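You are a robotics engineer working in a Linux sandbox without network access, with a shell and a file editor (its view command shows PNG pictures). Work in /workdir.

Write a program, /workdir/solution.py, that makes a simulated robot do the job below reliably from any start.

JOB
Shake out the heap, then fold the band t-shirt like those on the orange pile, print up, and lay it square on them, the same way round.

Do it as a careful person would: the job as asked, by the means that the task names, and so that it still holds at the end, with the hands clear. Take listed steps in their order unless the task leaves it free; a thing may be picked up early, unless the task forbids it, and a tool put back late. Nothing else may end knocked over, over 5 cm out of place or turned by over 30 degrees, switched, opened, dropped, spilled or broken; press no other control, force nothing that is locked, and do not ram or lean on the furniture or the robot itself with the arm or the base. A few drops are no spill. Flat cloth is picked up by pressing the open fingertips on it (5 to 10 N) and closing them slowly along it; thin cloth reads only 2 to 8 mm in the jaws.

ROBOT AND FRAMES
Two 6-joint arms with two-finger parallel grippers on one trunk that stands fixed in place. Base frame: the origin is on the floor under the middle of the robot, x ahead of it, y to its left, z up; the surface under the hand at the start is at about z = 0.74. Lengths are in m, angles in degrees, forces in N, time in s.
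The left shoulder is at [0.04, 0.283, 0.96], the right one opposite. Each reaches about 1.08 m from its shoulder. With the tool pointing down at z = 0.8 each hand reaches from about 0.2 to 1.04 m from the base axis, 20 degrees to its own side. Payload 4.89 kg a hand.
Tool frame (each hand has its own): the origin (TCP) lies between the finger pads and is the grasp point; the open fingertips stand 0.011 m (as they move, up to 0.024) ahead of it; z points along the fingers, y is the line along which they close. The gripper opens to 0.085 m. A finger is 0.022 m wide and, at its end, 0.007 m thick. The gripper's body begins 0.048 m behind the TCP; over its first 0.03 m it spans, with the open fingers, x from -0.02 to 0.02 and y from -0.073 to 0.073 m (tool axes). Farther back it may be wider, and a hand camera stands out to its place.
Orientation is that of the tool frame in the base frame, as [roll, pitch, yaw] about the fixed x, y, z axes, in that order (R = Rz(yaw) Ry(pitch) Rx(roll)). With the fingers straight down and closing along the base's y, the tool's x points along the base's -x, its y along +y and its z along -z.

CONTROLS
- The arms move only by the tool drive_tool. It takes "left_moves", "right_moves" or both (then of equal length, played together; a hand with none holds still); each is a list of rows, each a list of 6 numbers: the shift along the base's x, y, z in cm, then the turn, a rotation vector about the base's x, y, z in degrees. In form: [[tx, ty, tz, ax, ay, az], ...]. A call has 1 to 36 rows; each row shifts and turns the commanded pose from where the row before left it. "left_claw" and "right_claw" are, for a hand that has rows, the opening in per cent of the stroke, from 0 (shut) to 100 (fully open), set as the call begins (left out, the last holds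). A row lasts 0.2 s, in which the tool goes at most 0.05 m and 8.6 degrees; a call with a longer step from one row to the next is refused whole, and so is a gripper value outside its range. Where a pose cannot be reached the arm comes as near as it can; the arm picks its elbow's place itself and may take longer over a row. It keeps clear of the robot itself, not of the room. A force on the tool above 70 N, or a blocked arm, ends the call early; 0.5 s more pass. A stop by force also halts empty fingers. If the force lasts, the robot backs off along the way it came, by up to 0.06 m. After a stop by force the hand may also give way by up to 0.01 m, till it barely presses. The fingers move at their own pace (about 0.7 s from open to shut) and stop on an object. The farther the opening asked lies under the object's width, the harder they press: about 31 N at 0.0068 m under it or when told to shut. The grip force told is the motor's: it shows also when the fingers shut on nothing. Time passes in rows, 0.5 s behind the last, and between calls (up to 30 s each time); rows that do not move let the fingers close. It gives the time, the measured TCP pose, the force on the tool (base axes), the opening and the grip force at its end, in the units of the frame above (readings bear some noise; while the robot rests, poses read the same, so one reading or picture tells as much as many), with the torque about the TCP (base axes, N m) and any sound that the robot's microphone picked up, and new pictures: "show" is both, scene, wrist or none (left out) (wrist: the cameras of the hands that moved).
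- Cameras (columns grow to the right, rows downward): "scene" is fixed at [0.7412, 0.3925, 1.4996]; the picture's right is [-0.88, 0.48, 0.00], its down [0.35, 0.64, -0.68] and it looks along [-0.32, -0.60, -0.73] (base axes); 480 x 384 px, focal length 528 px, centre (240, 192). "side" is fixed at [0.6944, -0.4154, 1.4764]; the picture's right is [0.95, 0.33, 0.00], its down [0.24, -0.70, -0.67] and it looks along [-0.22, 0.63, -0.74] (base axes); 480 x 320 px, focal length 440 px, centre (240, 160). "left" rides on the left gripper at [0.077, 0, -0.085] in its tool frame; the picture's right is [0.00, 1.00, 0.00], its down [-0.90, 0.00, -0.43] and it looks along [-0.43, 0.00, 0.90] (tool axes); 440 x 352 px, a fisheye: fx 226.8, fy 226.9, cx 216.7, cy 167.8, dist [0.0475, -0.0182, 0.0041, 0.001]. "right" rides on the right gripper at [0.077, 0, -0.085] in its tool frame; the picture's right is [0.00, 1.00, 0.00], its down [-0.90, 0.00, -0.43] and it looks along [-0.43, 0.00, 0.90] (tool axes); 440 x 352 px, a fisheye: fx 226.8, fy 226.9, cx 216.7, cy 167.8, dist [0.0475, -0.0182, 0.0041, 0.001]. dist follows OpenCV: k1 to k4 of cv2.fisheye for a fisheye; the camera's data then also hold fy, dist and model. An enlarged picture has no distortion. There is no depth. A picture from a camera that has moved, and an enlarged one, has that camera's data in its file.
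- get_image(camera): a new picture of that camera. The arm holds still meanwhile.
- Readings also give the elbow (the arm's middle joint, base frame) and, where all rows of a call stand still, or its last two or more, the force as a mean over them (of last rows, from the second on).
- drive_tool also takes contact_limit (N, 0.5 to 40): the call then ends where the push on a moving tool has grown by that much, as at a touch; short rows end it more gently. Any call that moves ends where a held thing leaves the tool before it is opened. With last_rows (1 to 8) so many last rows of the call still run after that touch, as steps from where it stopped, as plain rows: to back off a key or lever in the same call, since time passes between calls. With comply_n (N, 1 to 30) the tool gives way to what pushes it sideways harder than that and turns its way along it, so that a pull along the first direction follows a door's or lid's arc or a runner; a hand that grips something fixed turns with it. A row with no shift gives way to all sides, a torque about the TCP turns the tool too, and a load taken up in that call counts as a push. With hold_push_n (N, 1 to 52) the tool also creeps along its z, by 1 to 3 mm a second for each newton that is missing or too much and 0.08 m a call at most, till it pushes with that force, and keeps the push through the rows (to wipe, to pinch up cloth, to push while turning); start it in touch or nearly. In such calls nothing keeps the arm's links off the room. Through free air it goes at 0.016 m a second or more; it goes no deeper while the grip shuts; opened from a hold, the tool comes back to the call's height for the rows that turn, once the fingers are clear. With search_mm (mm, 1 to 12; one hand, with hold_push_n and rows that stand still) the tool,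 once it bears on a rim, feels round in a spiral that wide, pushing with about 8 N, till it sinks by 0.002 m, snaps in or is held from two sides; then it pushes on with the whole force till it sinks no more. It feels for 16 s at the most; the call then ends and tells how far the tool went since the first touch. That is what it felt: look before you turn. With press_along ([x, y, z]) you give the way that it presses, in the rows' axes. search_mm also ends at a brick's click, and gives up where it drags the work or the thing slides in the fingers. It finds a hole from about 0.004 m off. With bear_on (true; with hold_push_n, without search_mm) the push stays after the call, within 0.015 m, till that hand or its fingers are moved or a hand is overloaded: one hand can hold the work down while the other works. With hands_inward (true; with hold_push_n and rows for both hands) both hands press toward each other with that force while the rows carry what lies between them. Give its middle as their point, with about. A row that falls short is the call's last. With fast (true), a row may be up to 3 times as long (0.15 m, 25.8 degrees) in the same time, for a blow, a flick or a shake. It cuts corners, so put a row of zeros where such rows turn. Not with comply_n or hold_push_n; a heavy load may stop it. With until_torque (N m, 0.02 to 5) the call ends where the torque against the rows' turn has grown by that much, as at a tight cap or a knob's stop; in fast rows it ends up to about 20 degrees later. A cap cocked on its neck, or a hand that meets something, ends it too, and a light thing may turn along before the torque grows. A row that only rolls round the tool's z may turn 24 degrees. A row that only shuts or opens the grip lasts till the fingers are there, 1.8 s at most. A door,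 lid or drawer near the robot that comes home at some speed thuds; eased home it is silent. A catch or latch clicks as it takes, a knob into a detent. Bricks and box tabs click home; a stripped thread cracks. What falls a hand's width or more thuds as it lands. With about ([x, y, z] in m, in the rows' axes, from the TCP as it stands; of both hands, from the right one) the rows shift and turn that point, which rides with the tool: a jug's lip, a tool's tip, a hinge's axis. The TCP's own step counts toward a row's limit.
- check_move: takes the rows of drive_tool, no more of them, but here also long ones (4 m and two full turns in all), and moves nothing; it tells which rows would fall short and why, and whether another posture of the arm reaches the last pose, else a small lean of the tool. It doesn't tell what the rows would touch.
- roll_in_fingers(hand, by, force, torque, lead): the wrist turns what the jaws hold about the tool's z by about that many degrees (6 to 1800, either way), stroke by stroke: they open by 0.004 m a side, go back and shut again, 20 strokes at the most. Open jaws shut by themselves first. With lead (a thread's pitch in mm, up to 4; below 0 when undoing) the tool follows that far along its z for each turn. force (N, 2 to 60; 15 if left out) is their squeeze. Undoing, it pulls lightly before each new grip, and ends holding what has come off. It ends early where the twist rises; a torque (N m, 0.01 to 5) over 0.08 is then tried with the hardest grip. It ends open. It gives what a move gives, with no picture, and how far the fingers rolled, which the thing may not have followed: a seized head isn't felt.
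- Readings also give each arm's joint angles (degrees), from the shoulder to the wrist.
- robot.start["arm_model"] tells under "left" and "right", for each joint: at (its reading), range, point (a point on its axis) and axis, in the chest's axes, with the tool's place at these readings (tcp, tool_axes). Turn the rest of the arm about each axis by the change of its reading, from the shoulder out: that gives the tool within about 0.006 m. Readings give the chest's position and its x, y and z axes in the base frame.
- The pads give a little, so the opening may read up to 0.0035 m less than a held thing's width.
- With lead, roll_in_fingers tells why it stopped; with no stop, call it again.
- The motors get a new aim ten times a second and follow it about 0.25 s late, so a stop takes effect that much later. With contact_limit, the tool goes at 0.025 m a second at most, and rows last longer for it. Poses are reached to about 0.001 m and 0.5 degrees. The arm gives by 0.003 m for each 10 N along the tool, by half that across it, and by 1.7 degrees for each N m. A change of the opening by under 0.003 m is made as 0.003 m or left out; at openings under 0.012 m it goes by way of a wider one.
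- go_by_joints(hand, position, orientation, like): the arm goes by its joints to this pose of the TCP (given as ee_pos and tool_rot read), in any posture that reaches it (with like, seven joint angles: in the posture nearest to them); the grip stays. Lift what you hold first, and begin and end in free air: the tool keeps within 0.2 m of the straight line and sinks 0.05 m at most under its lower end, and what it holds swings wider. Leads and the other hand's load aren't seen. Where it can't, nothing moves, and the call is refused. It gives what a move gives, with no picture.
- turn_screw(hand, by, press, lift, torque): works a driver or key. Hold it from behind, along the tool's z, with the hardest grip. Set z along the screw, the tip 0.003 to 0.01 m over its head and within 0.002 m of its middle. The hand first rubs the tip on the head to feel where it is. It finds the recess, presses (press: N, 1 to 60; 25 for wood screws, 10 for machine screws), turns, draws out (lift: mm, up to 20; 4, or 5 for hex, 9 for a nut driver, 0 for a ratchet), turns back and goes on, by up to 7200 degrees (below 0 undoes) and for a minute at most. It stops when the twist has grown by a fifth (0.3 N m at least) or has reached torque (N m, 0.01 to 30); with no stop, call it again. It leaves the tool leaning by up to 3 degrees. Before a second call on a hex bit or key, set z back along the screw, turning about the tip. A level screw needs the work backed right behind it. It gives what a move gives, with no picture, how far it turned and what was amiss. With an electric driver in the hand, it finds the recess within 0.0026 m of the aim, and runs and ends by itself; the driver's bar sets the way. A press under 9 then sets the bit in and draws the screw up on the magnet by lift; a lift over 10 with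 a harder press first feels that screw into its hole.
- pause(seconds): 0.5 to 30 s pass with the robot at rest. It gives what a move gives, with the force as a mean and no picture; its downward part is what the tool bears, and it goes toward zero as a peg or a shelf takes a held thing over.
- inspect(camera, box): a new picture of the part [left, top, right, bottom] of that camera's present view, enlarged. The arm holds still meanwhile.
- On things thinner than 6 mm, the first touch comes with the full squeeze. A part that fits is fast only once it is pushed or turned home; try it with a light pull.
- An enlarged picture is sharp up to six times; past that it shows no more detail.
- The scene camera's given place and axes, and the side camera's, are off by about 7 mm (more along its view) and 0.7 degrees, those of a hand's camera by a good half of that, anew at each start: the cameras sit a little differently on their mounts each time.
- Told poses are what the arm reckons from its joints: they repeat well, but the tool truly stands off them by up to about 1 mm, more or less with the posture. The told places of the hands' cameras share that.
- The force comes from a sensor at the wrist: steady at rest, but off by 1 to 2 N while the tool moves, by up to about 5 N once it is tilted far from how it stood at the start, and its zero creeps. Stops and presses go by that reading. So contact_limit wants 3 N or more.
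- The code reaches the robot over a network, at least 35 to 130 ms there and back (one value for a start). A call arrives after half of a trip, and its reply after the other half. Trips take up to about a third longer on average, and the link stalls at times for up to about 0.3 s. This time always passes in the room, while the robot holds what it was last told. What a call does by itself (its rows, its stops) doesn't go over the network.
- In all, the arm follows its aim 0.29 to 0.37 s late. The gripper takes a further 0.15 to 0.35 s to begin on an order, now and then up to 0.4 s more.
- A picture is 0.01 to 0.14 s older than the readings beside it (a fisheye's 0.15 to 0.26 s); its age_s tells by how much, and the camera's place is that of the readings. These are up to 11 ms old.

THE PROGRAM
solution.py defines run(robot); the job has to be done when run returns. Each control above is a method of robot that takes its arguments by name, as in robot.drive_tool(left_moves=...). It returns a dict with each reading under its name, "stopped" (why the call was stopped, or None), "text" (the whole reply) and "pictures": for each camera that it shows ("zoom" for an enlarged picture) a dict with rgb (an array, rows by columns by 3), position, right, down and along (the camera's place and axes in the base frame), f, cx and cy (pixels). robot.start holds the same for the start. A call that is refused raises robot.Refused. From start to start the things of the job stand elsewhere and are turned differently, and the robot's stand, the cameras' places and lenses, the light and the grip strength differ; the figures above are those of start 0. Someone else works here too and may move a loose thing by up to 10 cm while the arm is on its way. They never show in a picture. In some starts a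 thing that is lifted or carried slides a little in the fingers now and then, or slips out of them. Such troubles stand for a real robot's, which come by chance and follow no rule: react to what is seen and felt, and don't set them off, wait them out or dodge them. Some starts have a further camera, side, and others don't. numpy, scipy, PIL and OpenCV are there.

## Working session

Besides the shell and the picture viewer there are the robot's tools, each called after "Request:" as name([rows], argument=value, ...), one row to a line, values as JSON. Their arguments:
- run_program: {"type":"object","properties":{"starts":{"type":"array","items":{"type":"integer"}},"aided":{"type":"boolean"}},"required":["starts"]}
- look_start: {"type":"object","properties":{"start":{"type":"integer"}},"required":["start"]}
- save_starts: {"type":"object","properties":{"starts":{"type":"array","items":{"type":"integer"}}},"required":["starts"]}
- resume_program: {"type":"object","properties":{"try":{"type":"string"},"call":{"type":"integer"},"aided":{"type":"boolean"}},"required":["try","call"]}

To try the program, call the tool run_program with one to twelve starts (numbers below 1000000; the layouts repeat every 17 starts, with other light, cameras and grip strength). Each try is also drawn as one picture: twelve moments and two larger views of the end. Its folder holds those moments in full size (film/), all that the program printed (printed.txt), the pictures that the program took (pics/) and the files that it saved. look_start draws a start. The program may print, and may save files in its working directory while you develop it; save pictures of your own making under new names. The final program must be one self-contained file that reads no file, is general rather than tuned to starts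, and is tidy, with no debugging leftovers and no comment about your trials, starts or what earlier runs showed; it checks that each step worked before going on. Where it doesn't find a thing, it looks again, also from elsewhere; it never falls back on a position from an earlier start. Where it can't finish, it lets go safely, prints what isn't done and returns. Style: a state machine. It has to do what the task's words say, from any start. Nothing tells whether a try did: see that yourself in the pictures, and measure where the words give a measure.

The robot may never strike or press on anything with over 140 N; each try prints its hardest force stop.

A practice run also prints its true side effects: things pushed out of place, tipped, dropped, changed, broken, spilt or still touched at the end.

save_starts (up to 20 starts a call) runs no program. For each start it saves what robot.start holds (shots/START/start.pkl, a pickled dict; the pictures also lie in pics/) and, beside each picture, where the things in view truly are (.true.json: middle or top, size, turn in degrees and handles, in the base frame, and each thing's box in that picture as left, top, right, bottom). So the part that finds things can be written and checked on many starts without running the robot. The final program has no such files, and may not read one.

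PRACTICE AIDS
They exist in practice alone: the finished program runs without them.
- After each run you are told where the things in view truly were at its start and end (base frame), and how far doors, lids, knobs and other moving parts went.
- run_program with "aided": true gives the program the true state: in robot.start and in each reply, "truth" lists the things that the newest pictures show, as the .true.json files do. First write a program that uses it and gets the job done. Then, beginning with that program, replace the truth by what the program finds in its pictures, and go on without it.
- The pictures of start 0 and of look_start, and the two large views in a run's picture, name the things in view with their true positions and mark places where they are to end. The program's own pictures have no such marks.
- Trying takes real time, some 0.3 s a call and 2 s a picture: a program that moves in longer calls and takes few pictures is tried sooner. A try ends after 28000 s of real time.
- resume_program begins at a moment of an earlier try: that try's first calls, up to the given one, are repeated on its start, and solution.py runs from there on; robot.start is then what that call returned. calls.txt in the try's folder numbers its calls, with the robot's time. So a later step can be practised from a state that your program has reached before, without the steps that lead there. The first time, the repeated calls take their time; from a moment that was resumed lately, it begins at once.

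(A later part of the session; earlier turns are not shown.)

```bash
cd /workdir && cat src/d_job.py
```

```text
# ---------------------------------------------------------------- the job

TIP_INSET = 0.045
SHOULDER_GRIP = 0.163
FAR_FOLD = 0.41
LONG_ALLOWANCE = 0.006
SLEEVE_ALLOWANCE = 0.012
CUFF_TIP = True
ROLL = 0.09
LAY_SPEED = 0.2
TABLE_FRONT = -0.25
PARK = np.array([0.45, -0.62, 1.12, 0., 0.])


def arc(start, end, rise, z_start, z_end):
    """Points of a flattened half circle from one place on the table to another."""
    radius = np.linalg.norm(end - start) / 2
    angles = np.radians([30, 60, 90, 120, 150, 168, 180])
    shares = (1 - np.cos(angles)) / 2
    return [np.r_[start + s * (end - start), z_start + s * (z_end - z_start) + rise * radius * math.sin(a)]
            for s, a in zip(shares, angles)]


def shortening(height):
    """How much nearer the ends of the cloth come along the table when one of them is dragged at a height."""
    return 1.05 * height ** 1.55


class Job:
    """Each state is a method that does one step and gives the next state."""

    width = 0.278
    length = 0.358

    def __init__(self, robot):
        self.robot = robot
        self.arms = Arms(robot)
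        self.table = self.work = self.pile = self.home = self.pack = None
        self.picture = self.view = self.outline = self.shirt = self.grip = None
        self.rounds = 0

    # -- helpers

    def see_shirt(self, picture, near, z=TABLE_Z + 0.005):
        self.picture, self.view = picture, View(picture, near, z=z)
        outlines = self.view.outlines(without=self.pile.corners(0.025))
        if not outlines:
            raise Trouble('the shirt is not in sight')
        self.outline = max(outlines, key=lambda o: cv2.pointPolygonTest(np.float32(o), tuple(map(float, near)), True))
        self.shirt = centroid(self.outline)

    def print_shows(self):
        return len(self.view.label(self.outline)) * CELL ** 2 > 0.0006

    def look(self, point, height=1.3, z=TABLE_Z + 0.005):
        """Raise the empty hands, and look at the shirt with the right one and at the pile with the left one."""
        goals = {'left': look_pose('left', self.pile.origin, 1.17, self.work.angle),
                 'right': look_pose('right', point, height, self.work.angle)}
        paths = {}
        for hand, goal in goals.items():
            pose = self.arms.pose[hand]
            paths[hand] = [np.r_[pose[:2], max(pose[2], 0.9)], goal]
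        pictures = self.arms.move(0.55, rest=1, claw=100, look=True, **paths)
        view = View(pictures['left'], self.pile.origin, 0.4, PILE_Z - 0.004)
        self.pile = find_pile(view, self.pile.origin, self.pack and self.pack.corners(0.015)) or self.pile
        self.see_shirt(pictures['right'], point, z)

    def tauten(self, most):
        """Part the hands till the cloth pulls. Gives their places along the table for a light tension."""
        arms, work = self.arms, self.work
        more = (most - arms.span()) / 2
        if more > 0:
            arms.move(contact_limit=3.5, **{hand: [arms.pose[hand][:2] + SIDE[hand] * more * work.left] for hand in HANDS})
        return [work.local(arms.pose[hand][:2])[1] - 0.007 * SIDE[hand] for hand in HANDS]

    def pinch_end(self, points, angle, skew, z):
        """Pinch the corners of the cloth's end that faces `angle`, the left hand reaching past the right one."""
        poses = {'left': pinch_pose('left', points['left'], angle - 90, 0, z),
                 'right': pinch_pose('right', points['right'], angle - 90 + skew, 28, z)}
        aside = np.r_[0.17 * unit(BASE['right'][:2] - points['right']), 0.14, 0, 0]
        self.arms.move(0.45, claw=PINCH_CLAW, left=[poses['left'] + 0.2 * RAISE], right=[poses['right'] + aside])
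        self.arms.pinch(poses, self.view, self.shirt)
        return poses

    def withdraw(self, direction):
        """Let go, raise the hands a little beyond the edge that they held, and draw them back along the fingers."""
        arms = self.arms
        arms.release(*HANDS)
        clear = {hand: arms.pose[hand][:3] + np.r_[0.006 * direction, 0.025] for hand in HANDS}
        arms.move(0.4, **{hand: [clear[hand], clear[hand] - 0.13 * arms.axes[hand][:, 2]] for hand in HANDS})

    def push_pile(self, goal, angle):
        """Slide the pile to a place with the open left hand, whose fingertips keep it turned to `angle`."""
        arms, pile = self.arms, self.pile
        way = unit(goal - pile.origin)
        quarter = round(wrap(heading(way) - pile.angle) / 90)
        normal = toward(pile.angle + 90 * quarter)
        behind = ((pile.width if quarter % 2 else pile.length) / 2 + 0.011) / (way @ normal) * way
        yaw, tilt = angle + 90 * quarter, 6
        if normal @ (pile.origin - BASE['left'][:2]) < 0:
            yaw, tilt = yaw + 180, -tilt
        slip = 0.25 * left_of(normal) * (left_of(normal) @ (goal - pile.origin))
        start, end = pile.origin - behind - 0.04 * normal, goal - behind + slip
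        low = TABLE_Z - 0.007  # open fingers are 0.012 shorter than shut ones
        arms.move(0.55, claw=100, left=[np.r_[arms.pose['left'][:2], max(arms.pose['left'][2], 0.93)],
                                        np.r_[start, 0.9, wrap(yaw), tilt]])
        arms.move(left=[np.r_[start, 0.76], np.r_[start + 0.01 * normal, low]])
        arms.move(0.1, left=[np.r_[point, low] for point in (pile.origin - behind, end - 0.008 * way, end, end, end - 0.02 * normal)])
        pile.origin = goal
        arms.move(0.5, left=[np.r_[end - 0.05 * normal, 0.92]])

    def return_pile(self):
        """Slide the pile back to where it stood, allowing for the turn that it took on its way here."""
        if self.home:
            home, self.home = self.home, None
            self.push_pile(home.origin, home.angle - np.clip(wrap(self.pile.angle - home.angle), -4, 4))

    # -- states

    def survey(self):
        """Find the heap, the pile and the table."""
        for left, right in (((0.55, 0.5), (0.66, -0.15)), ((0.75, 0.25), (0.55, -0.5)), ((0.45, 0.75), (0.75, 0.1))):
            places = {'left': np.array(left), 'right': np.array(right)}
            pictures = self.arms.move(0.55, rest=1, claw=100, look=True,
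                                      **{hand: [look_pose(hand, places[hand], 1.3, 0)] for hand in HANDS})
            for hand in HANDS:
                self.pile = self.pile or find_pile(View(pictures[hand], places[hand], 0.7, PILE_Z - 0.004), places[hand])
            if self.pile is None:
                continue
            try:
                self.see_shirt(pictures['right'], places['right'])
            except Trouble:
                continue
            self.work = Frame(self.shirt, self.pile.angle)
            self.look(self.shirt)
            self.table = find_table(self.view, self.outline, self.pile)
            if self.table:
                self.work = self.table
                return self.choose_tip
        raise Trouble('the heap, the pile or the table was not found')

    def assess(self):
        """Look at the shirt, and go on with the step that it is ready for."""
        self.pack = None
        self.look(self.shirt, 1.33)
        box = Box(self.outline, self.work.left)
        dbg('assess', round(box.angle, 1), round(box.length, 3), round(box.width, 3), round(box.fill, 3), self.print_shows(), zoom='right')
        square = abs(box.width - self.width) < 0.06 and box.fill > 0.8
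        if self.print_shows():
            if square and abs(box.length - self.length) < 0.07:
                return self.fetch_pile
        elif square and 0.62 < box.length < 0.75:
            return self.fold_length
        else:
            neck, misfit = fit_shape(self.view, self.outline, WHOLE_SIDE)
            dbg('flat', round(misfit, 4), neck.angle, self.work.local(neck.origin).round(3))
            if misfit < 0.0125 and neck.ahead @ self.work.left > 0.9:
                return self.fold_side
        return self.choose_tip

    def choose_tip(self):
        """Choose where to lift the shirt: at its left shoulder if that can be told, else where it sticks out most."""
        fits = {side: fit_shape(self.view, self.outline, UPPER_SIDE, side) for side in (1, -1)} if self.rounds else {}
        side = min(fits, key=lambda s: fits[s][1], default=None)
        if side and fits[side][1] < 0.008:
            neck = fits[side][0]
            wanted = -1 if self.print_shows() else 1
            point = neck.at(-0.11, 0.25 * side) if side == wanted else neck.at(-0.055, 0.095 * wanted)
            if self.view.sample(self.view.orange, point) and distance('left', point) < 1.02:
                self.grip = point, neck.angle + 90
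                return self.lift
        reached = self.outline[distance('left', self.outline) < 1.02]
        if not len(reached):
            raise Trouble('the shirt is out of reach')
        tip = reached[np.argmax(np.linalg.norm(reached - self.shirt, axis=1))]
        inward = unit(self.shirt - tip)
        self.grip = tip + TIP_INSET * inward, heading(inward)
        return self.lift

    def lift(self):
        """Lift the shirt by one point till it hangs free, and lay out its lowest end as a tail."""
        arms, work = self.arms, self.work
        self.rounds += 1
        point, yaw = self.grip
        azimuth = heading(point - BASE['left'][:2])
        arms.move(0.6, right=[PARK])
        arms.pinch({'left': pinch_pose('left', point, azimuth + wrap(2 * (yaw - azimuth)) / 2)}, self.view, self.shirt, True)
        start = work.local((0, 0))[1] - 0.06
        arms.move(0.45, rest=1, left=[np.r_[point, 1.0], work.pose(0.14, start, 1.55, -45)])
        pictures = arms.move(0.4, look=True, claw=100,
                             left=[work.pose(0.18, start + 0.12, 1.47, -55), work.pose(0.31, start + 0.6, 1.15, -90)],
                             right=[[0.5, -0.5, 1.15], work.pose(0.15, start + 0.02, 1.12, 90, -10)])
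        self.see_shirt(pictures['right'], work.at(0.2, start + 0.25))
        return self.take_tail

    def take_tail(self):
        """Take the tail's tip, spread the shirt between the hands and lay it down."""
        arms, work = self.arms, self.work
        held = arms.pose['left']
        tip = self.outline[np.argmax(np.linalg.norm(self.outline - held[:2], axis=1) * (
            work.local(self.outline)[:, 1] < work.local(held[:2])[1] - 0.2))]
        inward = unit(held[:2] - tip)
        arms.pinch({'right': pinch_pose('right', tip + 0.02 * inward, heading(inward))}, self.view, held[:2], True)
        half = (arms.span() + 0.05) / 2
        arms.move(0.4, left=[held + 0.05 * RAISE, work.pose(0.1, 0.12 + half, 1.28, -90)],
                  right=[arms.pose['right'] + 0.16 * RAISE, work.pose(0.1, 0.12 - half, 1.28, 90)])
        left, right = self.tauten(0.86)
        arms.move(0.35, left=[work.pose(*p, -90) for p in ((0.05, left, 1.2), (0.3, left, 1.0), (0.36, left - 0.07, 0.82))],
                  right=[work.pose(*p, 90) for p in ((0.05, right, 1.2), (0.32, right, 0.96), (0.43, right + 0.05, 0.78))])
        arms.release('left')
        return self.find_shoulder

    def find_shoulder(self):
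        """Go on if a shoulder lies free and the hem corner below it is held; else lift the shirt by another point."""
        arms, work = self.arms, self.work
        point = work.at(0.22, 0.15)
        pictures = arms.move(0.55, rest=1, claw=100, look=True, left=[
            np.r_[arms.pose['left'][:2] + 0.04 * work.left, 0.95], look_pose('left', point, 1.17, work.angle - 20)])
        self.see_shirt(pictures['left'], point)
        fits = {side: fit_shape(self.view, self.outline, UPPER_SIDE, side) for side in (1, -1)}
        side = min(fits, key=lambda s: fits[s][1])
        neck, misfit = fits[side]
        held = arms.pose['right'][:2]
        dbg('diag', side, round(misfit, 4), self.print_shows(), neck.angle, neck.local(held).round(3))
        if misfit < 0.008 and side == 1 and np.linalg.norm(neck.local(held) - HEM) < 0.22:
            reach = edge(neck.local(self.outline), 1, SHOULDER_GRIP, 1)
            self.grip = neck.at(reach - 0.016, SHOULDER_GRIP), wrap(neck.angle + 170)
            return self.shake
        if misfit < 0.006:
            self.grip = neck.at(-0.11, 0.25 * side), neck.angle + 90
        else:
            tip = extreme(self.outline, work.left) if self.rounds % 2 else held
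            near = self.outline[abs(np.linalg.norm(self.outline - tip, axis=1) - 0.08) < 0.02]
            self.grip = (near.mean(axis=0) if len(near) else tip), work.angle + 90
        arms.release('right')
        arms.move(0.5, right=[arms.pose['right'] + 0.15 * RAISE])
        return self.lift

    def shake(self):
        """Hold the shirt by a shoulder and the hem, shake it and lay it print down with that side folded in."""
        arms, work = self.arms, self.work
        arms.pinch({'left': pinch_pose('left', *self.grip)}, self.view, self.shirt, True)
        half = min(arms.span(), 0.57) / 2
        high = {'left': 1.29, 'right': 1.37}
        arms.move(0.4, **{hand: [np.r_[arms.pose[hand][:2], 0.96],
                                 work.pose(0.05, SIDE[hand] * half, high[hand], -90 * SIDE[hand])] for hand in HANDS})
        along = dict(zip(HANDS, self.tauten(0.65)))

        def path(hand, *places):
            return [np.r_[work.at(ahead, along[hand]), z] for ahead, z in places]

        arms.move(0.65, rest=2, **{hand: path(hand, *((a, high[hand]) for a in (0.15, 0, 0.15, 0, -0.19))) for hand in HANDS})
        far = FAR_FOLD
        arms.move(0.3, left=path('left', (-0.16, 1.25), (far - 0.04, 0.80), (far, 0.76), (far, 0.752)),
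                  right=path('right', (-0.16, 1.33), (far - 0.01, 0.86), (far + 0.045, 0.81), (far + 0.01, 0.825),
                             (far - 0.04, 0.80), (far - 0.065, 0.757)))
        arms.release(*HANDS)
        self.shirt = work.at(0.15, 0.03)
        return self.assess

    def fold_side(self):
        """Fold the near side over, by the cuff and the hem corner."""
        arms, work = self.arms, self.work
        neck = fit_shape(self.view, self.outline, UPPER_SIDE + [(-0.45, 0.25)])[0]
        shape = neck.local(self.outline)
        far = edge_line(shape, np.linspace(-0.08, -0.6, 14), -1)
        dbg('far', far(-0.08).round(3), far(-0.6).round(3))
        grips = {'left': extreme(shape, (0.1, 1)) - ((0.008, 0.016) if CUFF_TIP else (0.03, 0.028)),
                 'right': extreme(shape, (-1, 1)) + (0.02, -0.016)}
        grips['right'][1] -= max(0., 0.032 - self.table.local(neck.world(grips['right']))[0])
        width = {'left': self.width + SLEEVE_ALLOWANCE, 'right': self.width - 0.006}
        yaws = {'left': neck.angle - 180, 'right': neck.angle}
        arms.pinch({hand: pinch_pose(hand, neck.world(grips[hand]), yaws[hand]) for hand in HANDS}, self.view, self.shirt)
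        pull = max(0.02, work.local(neck.at(-0.6, far(-0.6) + self.width))[0] - 0.05)
        paths = {}
        for hand, (along, across) in grips.items():
            start = neck.at(along, across + pull)
            end = neck.at(along, 2 * (far(along) + width[hand]) - across + pull)
            paths[hand] = [np.r_[neck.at(along, across + 0.01), 0.755], np.r_[start, 0.76]] + arc(start, end, 0.8, 0.76, 0.758)
        arms.move(0.3, **paths)
        arms.release(*HANDS)
        self.shirt = neck.at(-0.34, pull)
        return self.assess

    def fold_length(self):
        """Roll the collar half over the hem half, so that the print comes on top and the sleeves stay inside."""
        arms = self.arms
        self.see_shirt(self.picture, self.shirt, TABLE_Z + 0.01)
        box = Box(self.outline, self.work.left)
        shape = box.local(self.outline)
        top = shape[:, 0].max()
        near, far = (edge_line(shape, np.linspace(top - 0.07, top - 0.62, 14), sign) for sign in (1, -1))
        middle = (near + far) / 2
        strip = Frame(box.at(top, middle(top)), box.angle + math.degrees(middle[1]))
        shape = strip.local(self.outline)
        dbg('widths', [(edge(shape, 0, s, 1) - edge(shape, 0, s, -1)).round(3).item() for s in (-0.06, -0.1, -0.2, -0.3, -0.4, -0.5, -0.6)])
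        starts, ends = {}, {}
        for hand in HANDS:
            across = edge(shape, 0, -0.07, -SIDE[hand]) + 0.024 * SIDE[hand]
            along = edge(shape, 1, across, 1) - 0.014
            starts[hand] = strip.at(along, across)
            ends[hand] = strip.at(2 * (LONG_ALLOWANCE - self.length) - along, across - 0.003 * SIDE[hand])

        # The strip is first drawn along itself, so far that the left hand can finish the fold.
        steps = np.arange(0.04, 0.45, 0.01)
        shift = next((s for s in steps if distance('left', ends['left'] + s * strip.ahead) < 1.02), steps[-1])
        room = max([0.] + [s for s in steps if distance('right', starts['right'] + s * strip.ahead) < 1.04])
        height = next(h for h in np.arange(0.12, 0.6, 0.01) if shortening(h) >= shift - room)
        lead = shift - shortening(height)
        dbg('shift', round(shift, 3), 'lead', round(lead, 3), 'height', round(height, 2), 'strip', strip.origin.round(3), round(strip.angle, 1))
        self.pinch_end(starts, strip.angle, 30, TABLE_Z + 0.001)
        paths = {}
        for hand in HANDS:
            start, end = Frame(starts[hand], strip.angle), Frame(ends[hand] + shift * strip.ahead, strip.angle)
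            paths[hand] = [np.r_[start.at(0, 0), 0.76], np.r_[start.at(0.3 * lead, 0), TABLE_Z + 0.8 * height],
                           np.r_[start.at(lead, 0), TABLE_Z + height], np.r_[start.at(lead - height, 0), TABLE_Z + ROLL],
                           np.r_[end.at(0.2, 0), TABLE_Z + ROLL], np.r_[end.at(0.04, 0), TABLE_Z + 0.05],
                           np.r_[end.at(0, 0), 0.764]]
        arms.move(**paths)
        self.withdraw(-strip.ahead)
        self.shirt = strip.at(shift - 1.5 * self.length, 0)
        return self.assess

    def measure_pack(self):
        self.see_shirt(self.picture, self.shirt, TABLE_Z + 0.018)
        label = self.view.label(self.outline)
        self.pack = pack = Box(self.outline, -self.work.left)
        dbg('pack', round(pack.angle, 1), round(pack.length, 3), round(pack.width, 3), round(pack.fill, 3), pack.local(label).mean(0).round(3), round(len(label) * CELL ** 2, 4))

    def fetch_pile(self):
        """If both hands cannot reach over the pile, slide it nearer."""
        self.measure_pack()
        pile, pack = self.pile, self.pack
        rim = np.vstack([np.linspace(a, b, 20) for a, b in zip(pack.corners(), np.roll(pack.corners(), 1, axis=0))])

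        def cost(shift):
            moved = Frame(pile.world(shift), pile.angle)
            stretch = max(distance(hand, moved.at(pile.length / 2 + 0.03, 0.115 * SIDE[hand])) for hand in HANDS)
            room = min(distance('left', moved.at(0.02 - pile.length / 2, 0.115 * side)) for side in (1, -1))
            gap = np.max(abs(moved.local(rim)) - (pile.length / 2, pile.width / 2), axis=1).min()
            overhang = TABLE_FRONT + 0.14 - self.table.local(moved.origin)[0]
            pushed = np.any(shift)
            return (100 * (pushed and (gap < 0.045 or overhang > 0)) + 0.12 * pushed + 0.2 * np.linalg.norm(shift) + 0.2 * abs(shift).min()
                    + 30 * max(0, stretch - 1.05) + max(0, stretch - 1) + 30 * max(0, 0.25 - room) + max(0, 0.31 - room))

        shift = min((size * toward(angle + slant) for size in np.arange(0, 0.4, 0.02)
                     for angle in (-90, 180) for slant in (0, -8, 8, -16, 16, -24, 24)), key=cost)
        dbg('pile', pile.origin.round(3), round(pile.angle, 1), round(pile.length, 3), round(pile.width, 3), 'shift', shift.round(2), round(cost(shift), 3))
        if np.any(shift):
            self.arms.move(0.6, right=[PARK])
            self.home = self.home or Frame(pile.origin, pile.angle)
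            self.push_pile(pile.world(shift), pile.angle)
        return self.carry

    def carry(self):
        """Lift the folded shirt by the corners of its fold, and lay it on the pile from the collar's end."""
        arms = self.arms
        self.look(self.shirt, 1.2)
        self.measure_pack()
        pile, pack = self.pile, self.pack
        dbg('pile', pile.origin.round(3), round(pile.angle, 1), round(pile.length, 3), round(pile.width, 3))
        shape = pack.local(self.outline)
        back = -pack.length / 2
        corners = {}
        for hand in HANDS:
            across = edge(shape, 0, back + 0.04, SIDE[hand]) - 0.03 * SIDE[hand]
            corners[hand] = np.array([edge(shape, 1, across, -1) + 0.014, across])
        points = {hand: pack.world(corners[hand]) for hand in HANDS}
        bar = Frame((points['left'] + points['right']) / 2, heading(points['left'] - points['right']) - 90)
        half = np.linalg.norm(points['left'] - points['right']) / 2
        poses = self.pinch_end(points, wrap(bar.angle + 180), 60, TABLE_Z + 0.003)
        turn = wrap(pile.angle - bar.angle)

        def paths(*places):
            return {hand: [np.r_[Frame(middle, bar.angle + share * turn).at(0, half * SIDE[hand]), z,
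                                 poses[hand][3] + share * turn, poses[hand][4] * (1 - share) + tilt * (hand == 'right')]
                           for middle, z, share, tilt in places] for hand in HANDS}

        far, near = pile.length / 2 + 0.03, back + 0.02
        above = bar.at(0.1, 0)
        arms.move(0.3, rest=3, look=True, **paths((bar.origin, 0.78, 0, 0), (above, 1.1, 0.1, 0), (above, 1.17, 0.3, 0),
                  ((above + pile.at(far, 0)) / 2, 1.17, 0.7, 0), (pile.at(far, 0), 1.17, 1, 0)))
        dbg('hang', scene=True)
        # The right hand tilts on its way, which keeps its wrist off the left shoulder.
        arms.move(LAY_SPEED, **paths((pile.at(far - 0.02, 0), 1.145, 1, 0), (pile.at(near + 0.05, 0), PILE_Z + 0.065, 1, 38),
                  (pile.at(near, 0), PILE_Z + 0.014, 1, 38)))
        self.withdraw(-pile.ahead)
        return self.tidy

    def tidy(self):
        """Put the pile back in its place, and look at the result."""
        self.arms.move(0.6, right=[self.arms.pose['right'] + (0.12, -0.2, 0.05, 0, 0), PARK])
        self.return_pile()
        pile = self.pile
        pictures = self.arms.move(0.55, rest=1, claw=100, look=True, left=[look_pose('left', pile.origin, 1.17, pile.angle)])
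        view = View(pictures['left'], pile.origin, 0.4, PILE_Z + 0.01)
        outline = view.outlines()[0]
        shape = pile.local(outline)
        label = pile.local(view.label(outline))
        dbg('final', shape.min(0).round(3), shape.max(0).round(3), label.mean(0).round(3), round(len(label) * CELL ** 2, 4), pile.origin.round(3), round(pile.angle, 1), zoom='left', say=True)
        return None

    def recover(self):
        """Set down what is held, put the pile back, and begin again from how the shirt lies."""
        arms, work = self.arms, self.work
        if len(arms.holding) == 1 and arms.pose[min(arms.holding)][2] > 0.9:
            hand, = arms.holding
            other = HANDS[1 - HANDS.index(hand)]
            arms.move(0.5, **{other: [arms.pose[other] + 0.1 * RAISE, [0.45, 0.62 * SIDE[other], 1.2]]})
            arms.move(0.4, **{hand: [np.r_[work.at(0.15, -0.15 * SIDE[hand]), 1.5], np.r_[work.at(0.25, 0.2 * SIDE[hand]), 0.85]]})
        arms.release(*HANDS)
        self.return_pile()
        self.shirt = work.at(0.2, 0.)
        return self.assess


def run(robot):
    job = Job(robot)
    state = job.survey
    troubles = 0
    while state:
        try:
            state = state()
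        except Trouble as trouble:
            dbg('TROUBLE', state.__name__, trouble, say=True)
            troubles += 1
            state = job.recover if troubles < 3 else None
        if job.rounds >= 2 and state == job.lift:
            break
```

```bash
cd /workdir && cat src/b_see.py
```

```text
# ---------------------------------------------------------------- seeing

CELL = 0.003

# Half of the flat shirt's outline, from the middle of the neck: (toward the collar, sideways).
NECK = [(-0.020, 0.), (-0.016, 0.045), (0., 0.080)]
SHOULDER, CUFF_TOP, CUFF_LOW = (-0.060, 0.214), (-0.163, 0.384), (-0.280, 0.310)
ARMPIT, HEM = (-0.273, 0.260), (-0.685, 0.250)
SLEEVE = [NECK[2], SHOULDER, CUFF_TOP, CUFF_LOW, ARMPIT]
COLLAR = [(a, -b) for a, b in NECK[:0:-1]] + NECK[:2]
UPPER_SIDE = COLLAR + SLEEVE
WHOLE_SIDE = UPPER_SIDE + [(-0.36, 0.250), HEM, (HEM[0], 0.)]


def project(pic, points):
    """Pixel columns and rows of base-frame points, and whether the picture shows them."""
    d = points - np.asarray(pic['position'])
    x, y, z = (d @ np.asarray(pic[axis]) for axis in ('right', 'down', 'along'))
    r = np.hypot(x, y) + 1e-9
    t = np.arctan2(r, z)
    if pic.get('model') == 'fisheye':
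        k = pic['dist']
        scale = t * (1 + t * t * np.polyval(k[::-1], t * t)) / r
    else:
        scale = 1 / np.maximum(z, 1e-3)
    col = pic['cx'] + pic['f'] * scale * x
    row = pic['cy'] + pic.get('fy', pic['f']) * scale * y
    rows, cols = np.shape(pic['rgb'])[:2]
    return col, row, (t < 1.05) & (col > 0) & (row > 0) & (col < cols - 1) & (row < rows - 1)


class View:
    """A picture redrawn from straight above, on the plane at height z."""

    def __init__(self, pic, centre, half=0.55, z=TABLE_Z + 0.005):
        self.corner = np.asarray(centre[:2], float) - half
        steps = np.arange(0, 2 * half, CELL)
        x, y = np.meshgrid(self.corner[0] + steps, self.corner[1] + steps)
        self.grid = np.dstack([x, y])
        col, row, shown = project(pic, np.dstack([x, y, np.full_like(x, z)]))
        rgb = cv2.remap(np.float32(pic['rgb']), np.float32(col), np.float32(row), cv2.INTER_LINEAR)
        logs = np.log(cv2.GaussianBlur(rgb, (0, 0), 0.8) + 6)
        self.red = logs[..., 0] - logs[..., 2]
        self.green = logs[..., 1] - logs[..., 2]
        self.light = logs.mean(axis=2)
        self.shown = shown
        self.clear = shown & (row < 1.13 * pic['cy'])  # a hand's fingers hide the rows below
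        orange = np.uint8(shown & (self.red > 0.62) & (self.green > 0.25))
        self.orange = cv2.morphologyEx(orange, cv2.MORPH_OPEN, np.ones((3, 3)))

    def cells(self, points):
        return np.int32(np.round((np.asarray(points) - self.corner) / CELL))

    def sample(self, image, points):
        cell = np.clip(self.cells(points), 0, len(image) - 1)
        return image[cell[..., 1], cell[..., 0]]

    def filled(self, outline):
        return cv2.fillPoly(np.zeros_like(self.orange), [self.cells(outline)], 1)

    def outlines(self, without=None):
        """Outlines of the orange things, the largest first, leaving out a polygon."""
        mask = self.orange if without is None else self.orange & (1 - self.filled(without))
        found = cv2.findContours(mask, cv2.RETR_EXTERNAL, cv2.CHAIN_APPROX_NONE)[0]
        found = sorted(found, key=cv2.contourArea, reverse=True)
        return [c[:, 0] * CELL + self.corner for c in found if cv2.contourArea(c) * CELL ** 2 > 0.012]

    def label(self, outline):
        """The points of the print's white label within an outline."""
        inside = cv2.erode(self.filled(outline), np.ones((5, 5))) > 0
        cloth = inside & (self.orange > 0)
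        if not cloth.any():
            return np.zeros((0, 2))
        return self.grid[inside & (self.red < 0.45) & (self.light > np.median(self.light[cloth]) + 0.15)]

    def depth(self, outline):
        """Each cell's distance from an outline, positive inside."""
        mask = self.filled(outline)
        inner, outer = (cv2.distanceTransform(m, cv2.DIST_L2, 5) for m in (mask, 1 - mask))
        return (inner - outer) * CELL


def centroid(outline):
    m = cv2.moments(np.float32(outline * 1000))
    return np.array([m['m10'], m['m01']]) / m['m00'] / 1000


def edge(points, axis, place, sign, spread=0.006):
    """How far an outline reaches across `axis`, to the side `sign`, at a place along it."""
    near = points[abs(points[:, axis] - place) < spread, 1 - axis]
    if not len(near):
        raise Trouble('the shirt is not shaped as expected')
    return sign * np.max(sign * near)


def edge_line(points, places, sign):
    """A straight line through one long side of an outline."""
    return np.poly1d(np.polyfit(places, [edge(points, 0, place, sign) for place in places], 1))


def changed(before, now, point):
    """The share of the area round a point in which two views disagree about the cloth."""
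    near = now.clear & (np.linalg.norm(now.grid - point, axis=2) < 0.06)
    slack = np.ones((9, 9))
    was_cloth = before.sample(cv2.erode(before.orange, slack), now.grid) > 0
    was_bare = before.sample(cv2.dilate(before.orange, slack), now.grid) == 0
    wrong = np.where(now.orange > 0, was_bare, was_cloth)
    return wrong[near].mean() if near.any() else 0.


def fit_shape(view, outline, shape, side=1):
    """Lay a part of the flat shirt's edge on an outline. Gives the neck's frame and the misfit."""
    corners = np.array(shape)
    probes, wanted = [], []
    for a, b in zip(corners, corners[1:]):
        inward = left_of(unit(b - a))
        for point in np.linspace(a, b, max(2, int(np.linalg.norm(b - a) / 0.025) + 1), endpoint=False):
            probes += [point + 0.008 * inward, point - 0.008 * inward]
            wanted += [0.008, -0.008]
    probes = np.array(probes) * [1, side]
    middle = probes.mean(axis=0)
    depth = view.depth(outline)
    centre, angle = centroid(outline), 0.
    for reach, step, swing, turn in ((0.3, 0.02, 180, 8), (0.024, 0.006, 8, 2), (0.006, 0.002, 2, 0.5)):
        shifts = np.arange(-reach, reach + 1e-6, step)
        places = centre + np.dstack(np.meshgrid(shifts, shifts)).reshape(-1, 1, 2)
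        tries = []
        for a in angle + np.arange(-swing, swing + 1e-6, turn):
            found = view.sample(depth, places + Frame((0, 0), a).world(probes - middle))
            cost = np.minimum(abs(found - wanted), 0.03).mean(axis=1)
            tries.append((cost.min(), a, cost.argmin()))
        misfit, angle, best = min(tries)
        centre = places[best, 0]
    return Frame(centre - Frame((0, 0), angle).world(middle), wrap(angle)), misfit


def find_pile(view, near, without=None):
    """The rectangle of the folded shirts nearest to a place, pointing to their collar."""
    boxes = []
    for outline in view.outlines(without):
        label = view.label(outline)
        if len(label) * CELL ** 2 > 0.002:
            boxes.append(Box(outline, centroid(outline) - label.mean(axis=0)))
    boxes = [box for box in boxes if 0.3 < box.length < 0.42 and 0.23 < box.width < 0.33 and box.fill > 0.8]
    return min(boxes, key=lambda box: np.linalg.norm(box.origin - near), default=None)


def find_table(view, heap, pile):
    """The frame of the work place: on the table's front edge, pointing to the back."""
    cloth = view.filled(heap) | view.orange
    grown = cv2.dilate(cloth, np.ones((9, 9))) > 0
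    ring = (cv2.dilate(view.filled(heap), np.ones((31, 31))) > 0) & ~grown & view.shown
    red, green, light = (channel - np.median(channel[ring]) for channel in (view.red, view.green, view.light))
    top = view.shown & (cv2.GaussianBlur(red, (0, 0), 1.5) < 0.09) & (abs(green) < 0.2) & (light > -0.55)
    top = cv2.morphologyEx(np.uint8(top | grown), cv2.MORPH_CLOSE, np.ones((3, 3)))
    top = cv2.morphologyEx(top, cv2.MORPH_OPEN, np.ones((15, 15)))
    parts = cv2.connectedComponents(top)[1]
    middle = centroid(heap)
    top = np.uint8(parts == view.sample(parts, middle))
    rim = (top > cv2.erode(top, np.ones((3, 3)))) & (cv2.erode(np.uint8(view.shown), np.ones((7, 7))) > 0)
    rim = view.grid[rim]

    def straightness(angle):
        local = Frame(middle, angle).local(rim)
        return sum((np.histogram(c, np.arange(-1, 1, 0.008))[0] ** 2).sum() for c in local.T)

    angle = max(np.arange(0, 90, 0.5), key=straightness)
    axes = max((Frame(middle, angle + 90 * k) for k in range(4)), key=lambda f: f.left @ (pile.origin - middle))

    def room(starts, direction):
        steps = np.arange(0, 0.6, CELL)[:, None]
        return np.median([np.argmin(view.sample(top, s + steps * direction)) for s in starts]) * CELL

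    end = -room([axes.at(a, 0) for a in np.linspace(-0.12, 0.06, 7)], -axes.left)
    front = -room([axes.at(0, end + b) for b in np.linspace(0.05, 0.25, 7)], -axes.ahead)
    if end > -0.1 or front > -0.1:
        return None
    return Frame(axes.at(front, end + 0.4), wrap(axes.angle))
```

```bash
cd /workdir && cat dev/hook.py dev/var.py dev/build.sh dev/dry.py dev/mock2.py dev/o2.py dev/tr.py dev/clr.py; ls runs | tail -40
```

```text
# ---- development hooks
import time
LOG=open('log.txt','w'); DEV={}
LAY={0:0.2172,1:-0.0494,2:0.1049,3:0.1436,4:0.1371,5:0.0835,6:0.1151,7:0.3316,8:0.3356,9:0.1293,10:0.4488,11:0.1902,12:0.4494,13:0.2977,14:0.1028,15:0.2201,16:0.1841}
def log(*a): print(*a,file=LOG,flush=True)
def dbg(*a,zoom=None,say=False,scene=False):
    log('   *',*a)
    if say: print(*a)
    if scene: DEV['robot'].get_image(camera='scene')
    if zoom: DEV['robot'].inspect(camera=zoom,box=[70,0,370,220])
class Spy:
    def __init__(s,r): s.r=r; s.start=r.start; s.Refused=r.Refused; s.n=0; s.clock=r.start['clock']
    def __getattr__(s,name):
        def call(**kw):
            import sys
            t=time.time(); r=getattr(s.r,name)(**kw); s.n+=1; f=sys._getframe(1); tags=[]
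            while f and f.f_code.co_name not in ('run','_run'):
                if f.f_code.co_name not in ('drive','move'): tags.append(f.f_code.co_name)
                f=f.f_back
            o=f"[{s.n}] {'/'.join(tags[::-1])}"
            if name=='drive_tool':
                o+=f" n{len(kw.get('left_moves') or kw.get('right_moves'))} clk {r['clock']} (+{r['clock']-s.clock:.1f}) real {time.time()-t:.0f}"; s.clock=r['clock']
                if r['stopped']: o+=' STOP '+r['stopped'][:120]
                for h in HANDS:
                    if h+'_moves' in kw: o+=f" | {h[0]} {r[h+'_ee_pos']} F{r[h+'_ft_force']} op {r[h+'_opening']} ff {r[h+'_finger_force']}"+(f" J{r[h+'_joint angles']}" if r['stopped'] and h+'_joint angles' in r else '')
            else: o+=' '+name
            if name in ('drive_tool','check_move'): o+=' '+' '.join(l for l in r['text'].split('\n') if not l.startswith(('clock','left_','right_','chest','stopped')) and 'joints allow' not in l)
            for x in r.get('truth',[]) if r.get('pictures') else []:
                if 'pile' in x['name'] or 'folded' in x['name']: o+='\n      P '+str({a:b for a,b in x.items() if a not in ('box',)})
                if x['name']=='band t-shirt': o+='\n      T '+str({a:b for a,b in x.items() if a not in ('name','box')})
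            log(o); return r
        return call
_changed=changed
def changed(*a):
    v=_changed(*a); log('   * changed',round(float(v),3)); return v
_drive=Arms.drive
def drive(s,rows,claw=None,**o):
    import sys
    if sys._getframe(2).f_code.co_name in('fold_length','carry') and len(s.holding)==2 and not o.get('fast'):
        try:
            r=s.robot.check_move(**{h+'_moves':rows[h] for h in rows})
        except Exception as e: log('check_move',e)
    return _drive(s,rows,claw,**o)
Arms.drive=drive
_run=run
def run(robot):
    y=robot.start['left_ee_pos'][1]; k=min(LAY,key=lambda k:abs(LAY[k]-y))
    globals().update(VAR.get(k,{})); log('layout',k,VAR.get(k)); DEV['robot']=Spy(robot)
    _run(DEV['robot'])
def V(r,c,l): return dict(ROLL=r,CUFF_TIP=c,LAY_SPEED=l)
VAR={0:V(.09,True,.2),2:V(.06,False,.2),3:V(.13,True,.12),4:V(.09,False,.2),5:V(.06,True,.2),
7:V(.13,False,.12),8:V(.09,True,.2),9:V(.06,False,.12),10:V(.13,True,.2),12:V(.09,False,.2),13:V(.06,True,.2),15:V(.13,False,.2),16:V(.09,True,.2)}
cd /workdir; cat src/a_geo.py src/b_see.py src/c_arm.py src/d_job.py dev/hook.py dev/var.py > solution.py

SH={0:(0,0),7:(0.09,-.2),13:(0.06,-.24),10:(-.1,-.24),16:(-.14,-.06),9:(0.05,-.2),12:(0.08,-.2),6:(0,0)}
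def run(robot):
    y=robot.start['left_ee_pos'][1]; k=min(LAY,key=lambda k:abs(LAY[k]-y)); DEV['robot']=Spy(robot)
    globals()['PUSH_TILT']={7:0,13:6,10:12,9:0,16:6,12:12}.get(k,6); job=Job(DEV['robot']); job.survey(); arms=job.arms
    def rep(t):
        job.look(job.shirt); p=job.pile; dbg(t,p.origin.round(3),round(p.angle,1),round(p.length,3),round(p.width,3),say=True)
    rep('first')
    push=np.array(SH[k],float)
    try:
        if push.any():
            arms.move(0.6,right=[PARK]); job.home=Frame(job.pile.origin,job.pile.angle); job.push_pile(job.pile.world(push),job.pile.angle); dbg('pushed',scene=True); rep('pushed')
        pile=job.pile
        def paths(*pl): return {h:[pile.pose(a,0.112*SIDE[h],z,90 if h=='left' else 150,0 if h=='left' or a>0 else 38) for a,z in pl] for h in HANDS}
        far,near=pile.length/2+0.03,-0.16
        def carry_():
            arms.move(0.4,claw=0,**paths((far,1.17))); dbg('hang',scene=True)
            arms.move(0.2,**paths((far-0.02,1.145),(near+0.05,PILE_Z+0.065),(near,PILE_Z+0.014))); dbg('laid',scene=True)
            job.withdraw(-pile.ahead)
        carry_()
    except Trouble as t: dbg('TROUBLE',t,say=True)
    arms.move(0.6,right=[arms.pose['right'] + (0.12, -0.2, 0.05, 0, 0),PARK]); job.return_pile(); rep('back')
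"""Kinematic stand-in with drawn pictures."""
import pickle, json, sys, numpy as np, cv2, math, time
from scipy.spatial.transform import Rotation
from clr import limbs,gap
from lib1 import LAY
PILE={0:(.476,.592,-18),1:(.9,.13,-45),2:(.472,.507,1),3:(.544,.501,12),4:(.448,.536,10),5:(.485,.366,-9),6:(.55,.48,0),7:(.467,.699,-15),8:(.491,.676,-5),9:(.459,.573,17),10:(.521,.648,16),11:(.568,.542,0),12:(.453,.672,-3),13:(.466,.724,0),14:(.528,.401,0),15:(.478,.573,18),16:(.674,.418,10)}
def tf(o,a,P):
    c,s=math.cos(math.radians(a)),math.sin(math.radians(a)); return np.array(o)+np.array(P,float)@np.array([[c,s],[-s,c]])
rows,cols=np.mgrid[:352,:440]; x=(cols-216.7)/226.8; y=(rows-167.8)/226.9; td=np.hypot(x,y)+1e-9; t=td.copy(); K=[0.0475,-0.0182,0.0041,0.001]
for _ in range(8): t=td/(1+t*t*np.polyval(K[::-1],t*t))
RAY=np.dstack([np.sin(t)*x/td,np.sin(t)*y/td,np.cos(t)])
HALF=[(-0.02,0),(-.016,.045),(0,.08),(-.06,.214),(-.163,.384),(-.28,.31),(-.273,.26),(-.36,.25),(-.685,.25)]
class Mock:
    class Refused(Exception): pass
    def __init__(s,k):
        s.k=k; s.start=pickle.load(open(f'/workdir/shots/{k}/start.pkl','rb')); s.st=dict(s.start); s.st['text']=''; s.T=(LAY[k][1:],-45 if k==1 else 0); s.stage='survey'; s.job=None
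    def world(s):
        f=sys._getframe(); names=[]
        while f:
            names.append(f.f_code.co_name)
            if type(f.f_locals.get('self')).__name__=='Job': s.job=f.f_locals['self']
            f=f.f_back
        im=np.full((700,700,3),(110,90,75),np.uint8); px=lambda P:np.int32(np.round((P-[-0.4,-1.3])/0.004))
        T=lambda P:tf(*s.T,P); fill=lambda P,c:cv2.fillPoly(im,[px(P)],c); O=(200,120,40); W=(235,230,220)
        fill(T([(.59,-2),(2,-2),(2,2),(.59,2)]),(70,30,55)); fill(T([(0,0),(0,-.4),(.59,-.4),(.59,1.5),(-.25,1.5),(-.25,0)]),(140,140,145))
        rect=lambda a,b,c,d:[(a,c),(b,c),(b,d),(a,d)]; p=PILE[s.k]
        J=s.job
        if J is not None and J.home: p=(*(J.pile.origin+(0.005,0)),p[2])
        fill(tf(p[:2],p[2],rect(-.19,.19,-.15,.15)),O); fill(tf(p[:2],p[2],rect(-.07,0,-.07,.07)),W)
        if s.job is not None and s.job.table is not None and 'survey' not in names and s.k==1: T=s.job.work.world
        if s.stage=='pack':
            v=J.table.local(s.place)[1]; fill(T(rect(.05,.33,v-.18,v+.18)),O); fill(T(rect(.12,.26,v,v+.07)),W)
        elif s.stage=='strip': fill(T([(.05,-.32),(.33,-.32),(.33,.34),(.27,.365),(.11,.365),(.05,.34)]),O)
        elif s.stage=='flat': fill(T(tf((.275,.365),88,HALF+[(-.685,-.14),(-.03,-.14),(0,-.08),(-.016,-.045)])),O)
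        elif s.stage=='done': pass
        elif 'find_shoulder' in names or 'shake' in names:
            fill(T(tf((.155,.345),142,HALF+[(-.1,-.3),(0,-.08),(-.016,-.045)])),O); fill(T(tf((.155,.345),142,rect(-.22,-.16,0,.06))),W)
        elif 'take_tail' in names or ('lift' in names and s.st['left_ee_pos'][2]>1.1 and s.st['left_opening']<0.01):
            v=-LAY[s.k][2] if s.k!=1 else 0; fill(T([(.21,v+.03),(.28,v+.15),(.33,v+.5),(.22,v+.5),(.12,v+.12)]),O)
        elif 'check' not in names: fill(T([(.12,.08),(.17,-.12),(.33,-.1),(.35,.05),(.2,.07)]),O)
        return im
    def pic(s,h):
        R=Rotation.from_euler('xyz',s.st[h+'_tool_rot'],degrees=True).as_matrix(); p=np.array(s.st[h+'_ee_pos'])+R@[0.077,0,-0.085]
        A=np.array([R@v for v in ([0,1,0],[-.903,0,-.43],[-.43,0,.903])]); d=RAY@A; k=(0.745-p[2])/np.minimum(d[...,2],-1e-3)
        im=cv2.remap(s.world(),np.float32((p[0]+k*d[...,0]+0.4)/0.004),np.float32((p[1]+k*d[...,1]+1.3)/0.004),cv2.INTER_LINEAR)
        for P in ([(135,205),(170,205),(170,260),(100,352),(0,352),(0,280),(100,250)],[(305,205),(270,205),(270,260),(340,352),(440,352),(440,280),(340,250)]): cv2.fillPoly(im,[np.int32(P)],(30,30,30))
        return dict(rgb=im,position=p,right=A[0],down=A[1],along=A[2],f=226.8,fy=226.9,cx=216.7,cy=167.8,dist=K,model='fisheye')
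    def drive_tool(s,**kw):
        f=sys._getframe(); names=[]
        while f: names.append(f.f_code.co_name); f=f.f_back
        if 'release' in names:
            for a,b in (('shake','flat'),('fold_side','strip'),('fold_length','pack'),('carry','done')):
                if a in names: s.stage=b; s.place=None
        if s.stage=='pack' and s.place is None and 'assess' in names: s.place=s.job.shirt.copy()
        s.st=dict(s.st); n={len(kw[h+'_moves']) for h in ('left','right') if h+'_moves' in kw}; assert len(n)==1; n=n.pop(); assert 1<=n<=36
        p={h:np.array(s.st[h+'_ee_pos'],float) for h in ('left','right')}; R={h:Rotation.from_euler('xyz',s.st[h+'_tool_rot'],degrees=True) for h in p}
        f=3 if kw.get('fast') else 1; worst=(9,); low=9; far=0; j6=0
        for j in range(n):
            for h in p:
                if h+'_moves' not in kw: assert h+'_claw' not in kw; continue
                r=kw[h+'_moves'][j]; assert np.linalg.norm(r[:3])<=5*f and np.linalg.norm(r[3:])<=8.6*f,r
                p[h]=p[h]+np.array(r[:3])/100*(0.7 if 'contact_limit' in kw else 1); R[h]=Rotation.from_rotvec(r[3:],degrees=True)*R[h]
                low=min(low,(p[h]+R[h].apply([0.115,0,-0.09]))[2]); L=limbs(h,p[h],R[h].as_matrix()); far=max(far,np.linalg.norm(L[1][1]-L[8][1]))
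            worst=min(worst,gap(*[limbs(h,p[h],R[h].as_matrix()) for h in p]))
        for h in p:
            s.st[h+'_ee_pos']=[round(float(x),4) for x in p[h]]; s.st[h+'_tool_rot']=list(R[h].as_euler('xyz',degrees=True))
            if h+'_claw' in kw: s.st[h+'_opening']=kw[h+'_claw']*0.00085 or 0.003; s.st[h+'_finger_force']=0 if kw[h+'_claw'] else 20
        s.st['clock']=round(s.st['clock']+0.2*n+0.75,1); s.st['pictures']={h:s.pic(h) for h in p if h+'_moves' in kw} if kw.get('show','none')!='none' else {}
        s.st['stopped']='touch' if 'contact_limit' in kw else None
        s.st['text']=(f'GAP {worst[0]:.3f} {worst[1:]}' if worst[0]<0.03 else '')+(f' LOW {low:.3f}' if low<0.78 else '')+(f' FAR {far:.3f}' if far>0.808 else '')
        return s.st
    def get_image(s,camera): return dict(s.st,pictures={camera:s.pic(camera) if camera in ('left','right') else s.start['pictures'][camera]})
    def inspect(s,camera,box): return dict(s.st,pictures={})
    def pause(s,seconds): return s.st
    def check_move(s,**kw): return dict(text='ok')
if __name__=='__main__':
  for k in map(int,sys.argv[1:]):
    g={}; exec(open('/workdir/solution.py').read(),g); m=Mock(k); t=time.time(); g['run'](m); g['LOG'].close(); print(k,'clock',m.st['clock'],'cpu',round(time.time()-t,1))
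    for l in open('log.txt'):
        if any(w in l for w in ('GAP','LOW','FAR ')): print('   ',l[:34].strip(),'...',l[l.rindex('ff '):].strip())
        elif any(w in l for w in ('shift','TROUBLE')): print('   ',l.strip())
import sys,cv2,numpy as np,json,glob
from geo import *
from mont import tile
from lib1 import LAY
# o2.py out ncols run zoomidx u v half res starts...   (table frame centre)
out=sys.argv[1]; n=int(sys.argv[2]); run=sys.argv[3]; idx=[int(i) for i in sys.argv[4].split(',')]; u,v,half,res=map(float,sys.argv[5:9]); ims=[]
for i in idx:
  for k in map(int,sys.argv[9:]):
    fs=sorted(glob.glob(f'runs/{run}_start{k}/pics/*_zoom.png'))
    try: f=fs[i]
    except IndexError: continue
    c=load(f); _,X,Y=LAY[k%17]; c['position']=c['position']-[X,Y,0]
    im=ortho(c,u,v,half,res)
    cv2.putText(im,f.replace('runs/','').replace('/pics','').replace('_start','s').replace('.png',''),(30,24),0,0.45,(0,255,255),1); ims.append(im)
cv2.imwrite(out,tile(ims,n,ims[0].shape[1],ims[0].shape[0]))
import sys,ast,numpy as np,re
run=sys.argv[1]; pat=sys.argv[2]
for k in sys.argv[3:]:
    print('==',k); tag=''; seen=None
    for l in open(f'/workdir/runs/{run}_start{k}/log.txt'):
        if l.startswith('['): tag=l[:40]; full=l
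        if l.startswith('      T') and re.search(pat,tag):
            d=ast.literal_eval(l[8:]); o=d['own_corners']+[d['neck']]
            if o!=seen: print(tag[:28].ljust(28),' '.join('(%.3f %.3f %.3f)'%tuple(p) for p in o),d['top_z'],d['lies_open'])
            seen=o
from lib1 import *
def limbs(h,p,R):
    z=R[:,2]; w=p-0.242*z; b=BASE[h]; d=w-b; r=math.hypot(d[0],d[1])
    phi=math.atan2(d[1],d[0])+SIDE[h]*math.asin(min(1,0.134/r))
    n=SIDE[h]*np.array([math.sin(phi),-math.cos(phi),0]); f=np.array([math.cos(phi),math.sin(phi),0])
    a5=SIDE[h]*unit(np.cross(n,z)); w1=w-0.1*a5; q=w1-0.134*n
    s,t=(q-b)@f,(q-b)[2]; D=min(math.hypot(s,t),0.816)
    e=math.atan2(t,s)+math.acos((0.425**2+D*D-0.392**2)/(2*0.425*D)); E=b+0.425*(math.cos(e)*f+math.sin(e)*np.array([0,0,1.]))
    return [(b+0.138*n,E+0.138*n,0.06),(E,q,0.055),(q-0.04*n,w1,0.045),(w1-0.05*a5,w,0.045),(w-0.05*z,p-0.08*z,0.048),(p+R@[0.09,0,-0.11],p+R@[-0.04,0,-0.13],0.03),(p+R@[0,0.04,-0.06],p+R@[0,-0.04,-0.06],0.025),(p-0.06*z,p,0.02),(b-[0,0,0.16],b,0.075)]
def gap(A,B):
    T=np.linspace(0,1,9)[:,None]; best=(9,)
    for i,(a,b,r) in enumerate(A):
        for j,(c,d,s) in enumerate(B):
            g=np.linalg.norm((a+T*(b-a))[:,None]-(c+T*(d-c))[None],axis=2).min()-r-s
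            best=min(best,(g,i,j))
    return best
def lean2(h,pose,least):
    best=(9,0)
    for lean in range(least,100,3):
        s=stretch(h,pose[:3],orient(h,pose,lean)[:,2])
        if s<0.797: return lean,s
        best=min(best,(s,lean))
    return best[1],best[0]
if __name__=='__main__':
  for k in (0,5,6,12,13,16):
    _,X,Y=LAY[k]
    for far in HANDS:
      near=HANDS[1-HANDS.index(far)]
      for un in (0.04,):
        for least in (0,20):
          o=[]
          for v,z in ((0.30,0.77),(0.2,0.95),(0,1.05),(-0.2,0.93),(-0.30,0.79)):
            yaw={'left':-37 if far=='left' else -70,'right':50 if far=='left' else 70}
            P={far:np.r_[X+un+0.21,Y+v,z,yaw[far],0],near:np.r_[X+un,Y+v,z,yaw[near],0]}
            L={h:lean2(h,P[h],least if h==near else 0) for h in P}
            g=gap(*[limbs(h,P[h][:3],orient(h,P[h],L[h][0])) for h in HANDS])
            o.append(f"{g[0]:.2f}({g[1]}{g[2]}) l{L['left'][0]:2d}{'!' if L['left'][1]>0.81 else ' '}r{L['right'][0]:2d}{'!' if L['right'][1]>0.81 else ' '}")
          print(k,far[0],least,'|'.join(o))
006_start2
006_start3
006_start4
006_start5
006_start7
006_start8
006_start9
007_start0
007_start10
007_start13
007_start16
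007_start7
007_start9
008_start0
008_start10
008_start12
008_start13
008_start16
008_start7
008_start9
009_start0
009_start10
009_start12
009_start13
009_start16
009_start7
010_start0
010_start10
010_start12
010_start13
010_start15
010_start2
010_start3
010_start4
010_start5
010_start7
010_start8
010_start9
011_start7
012_start13
```

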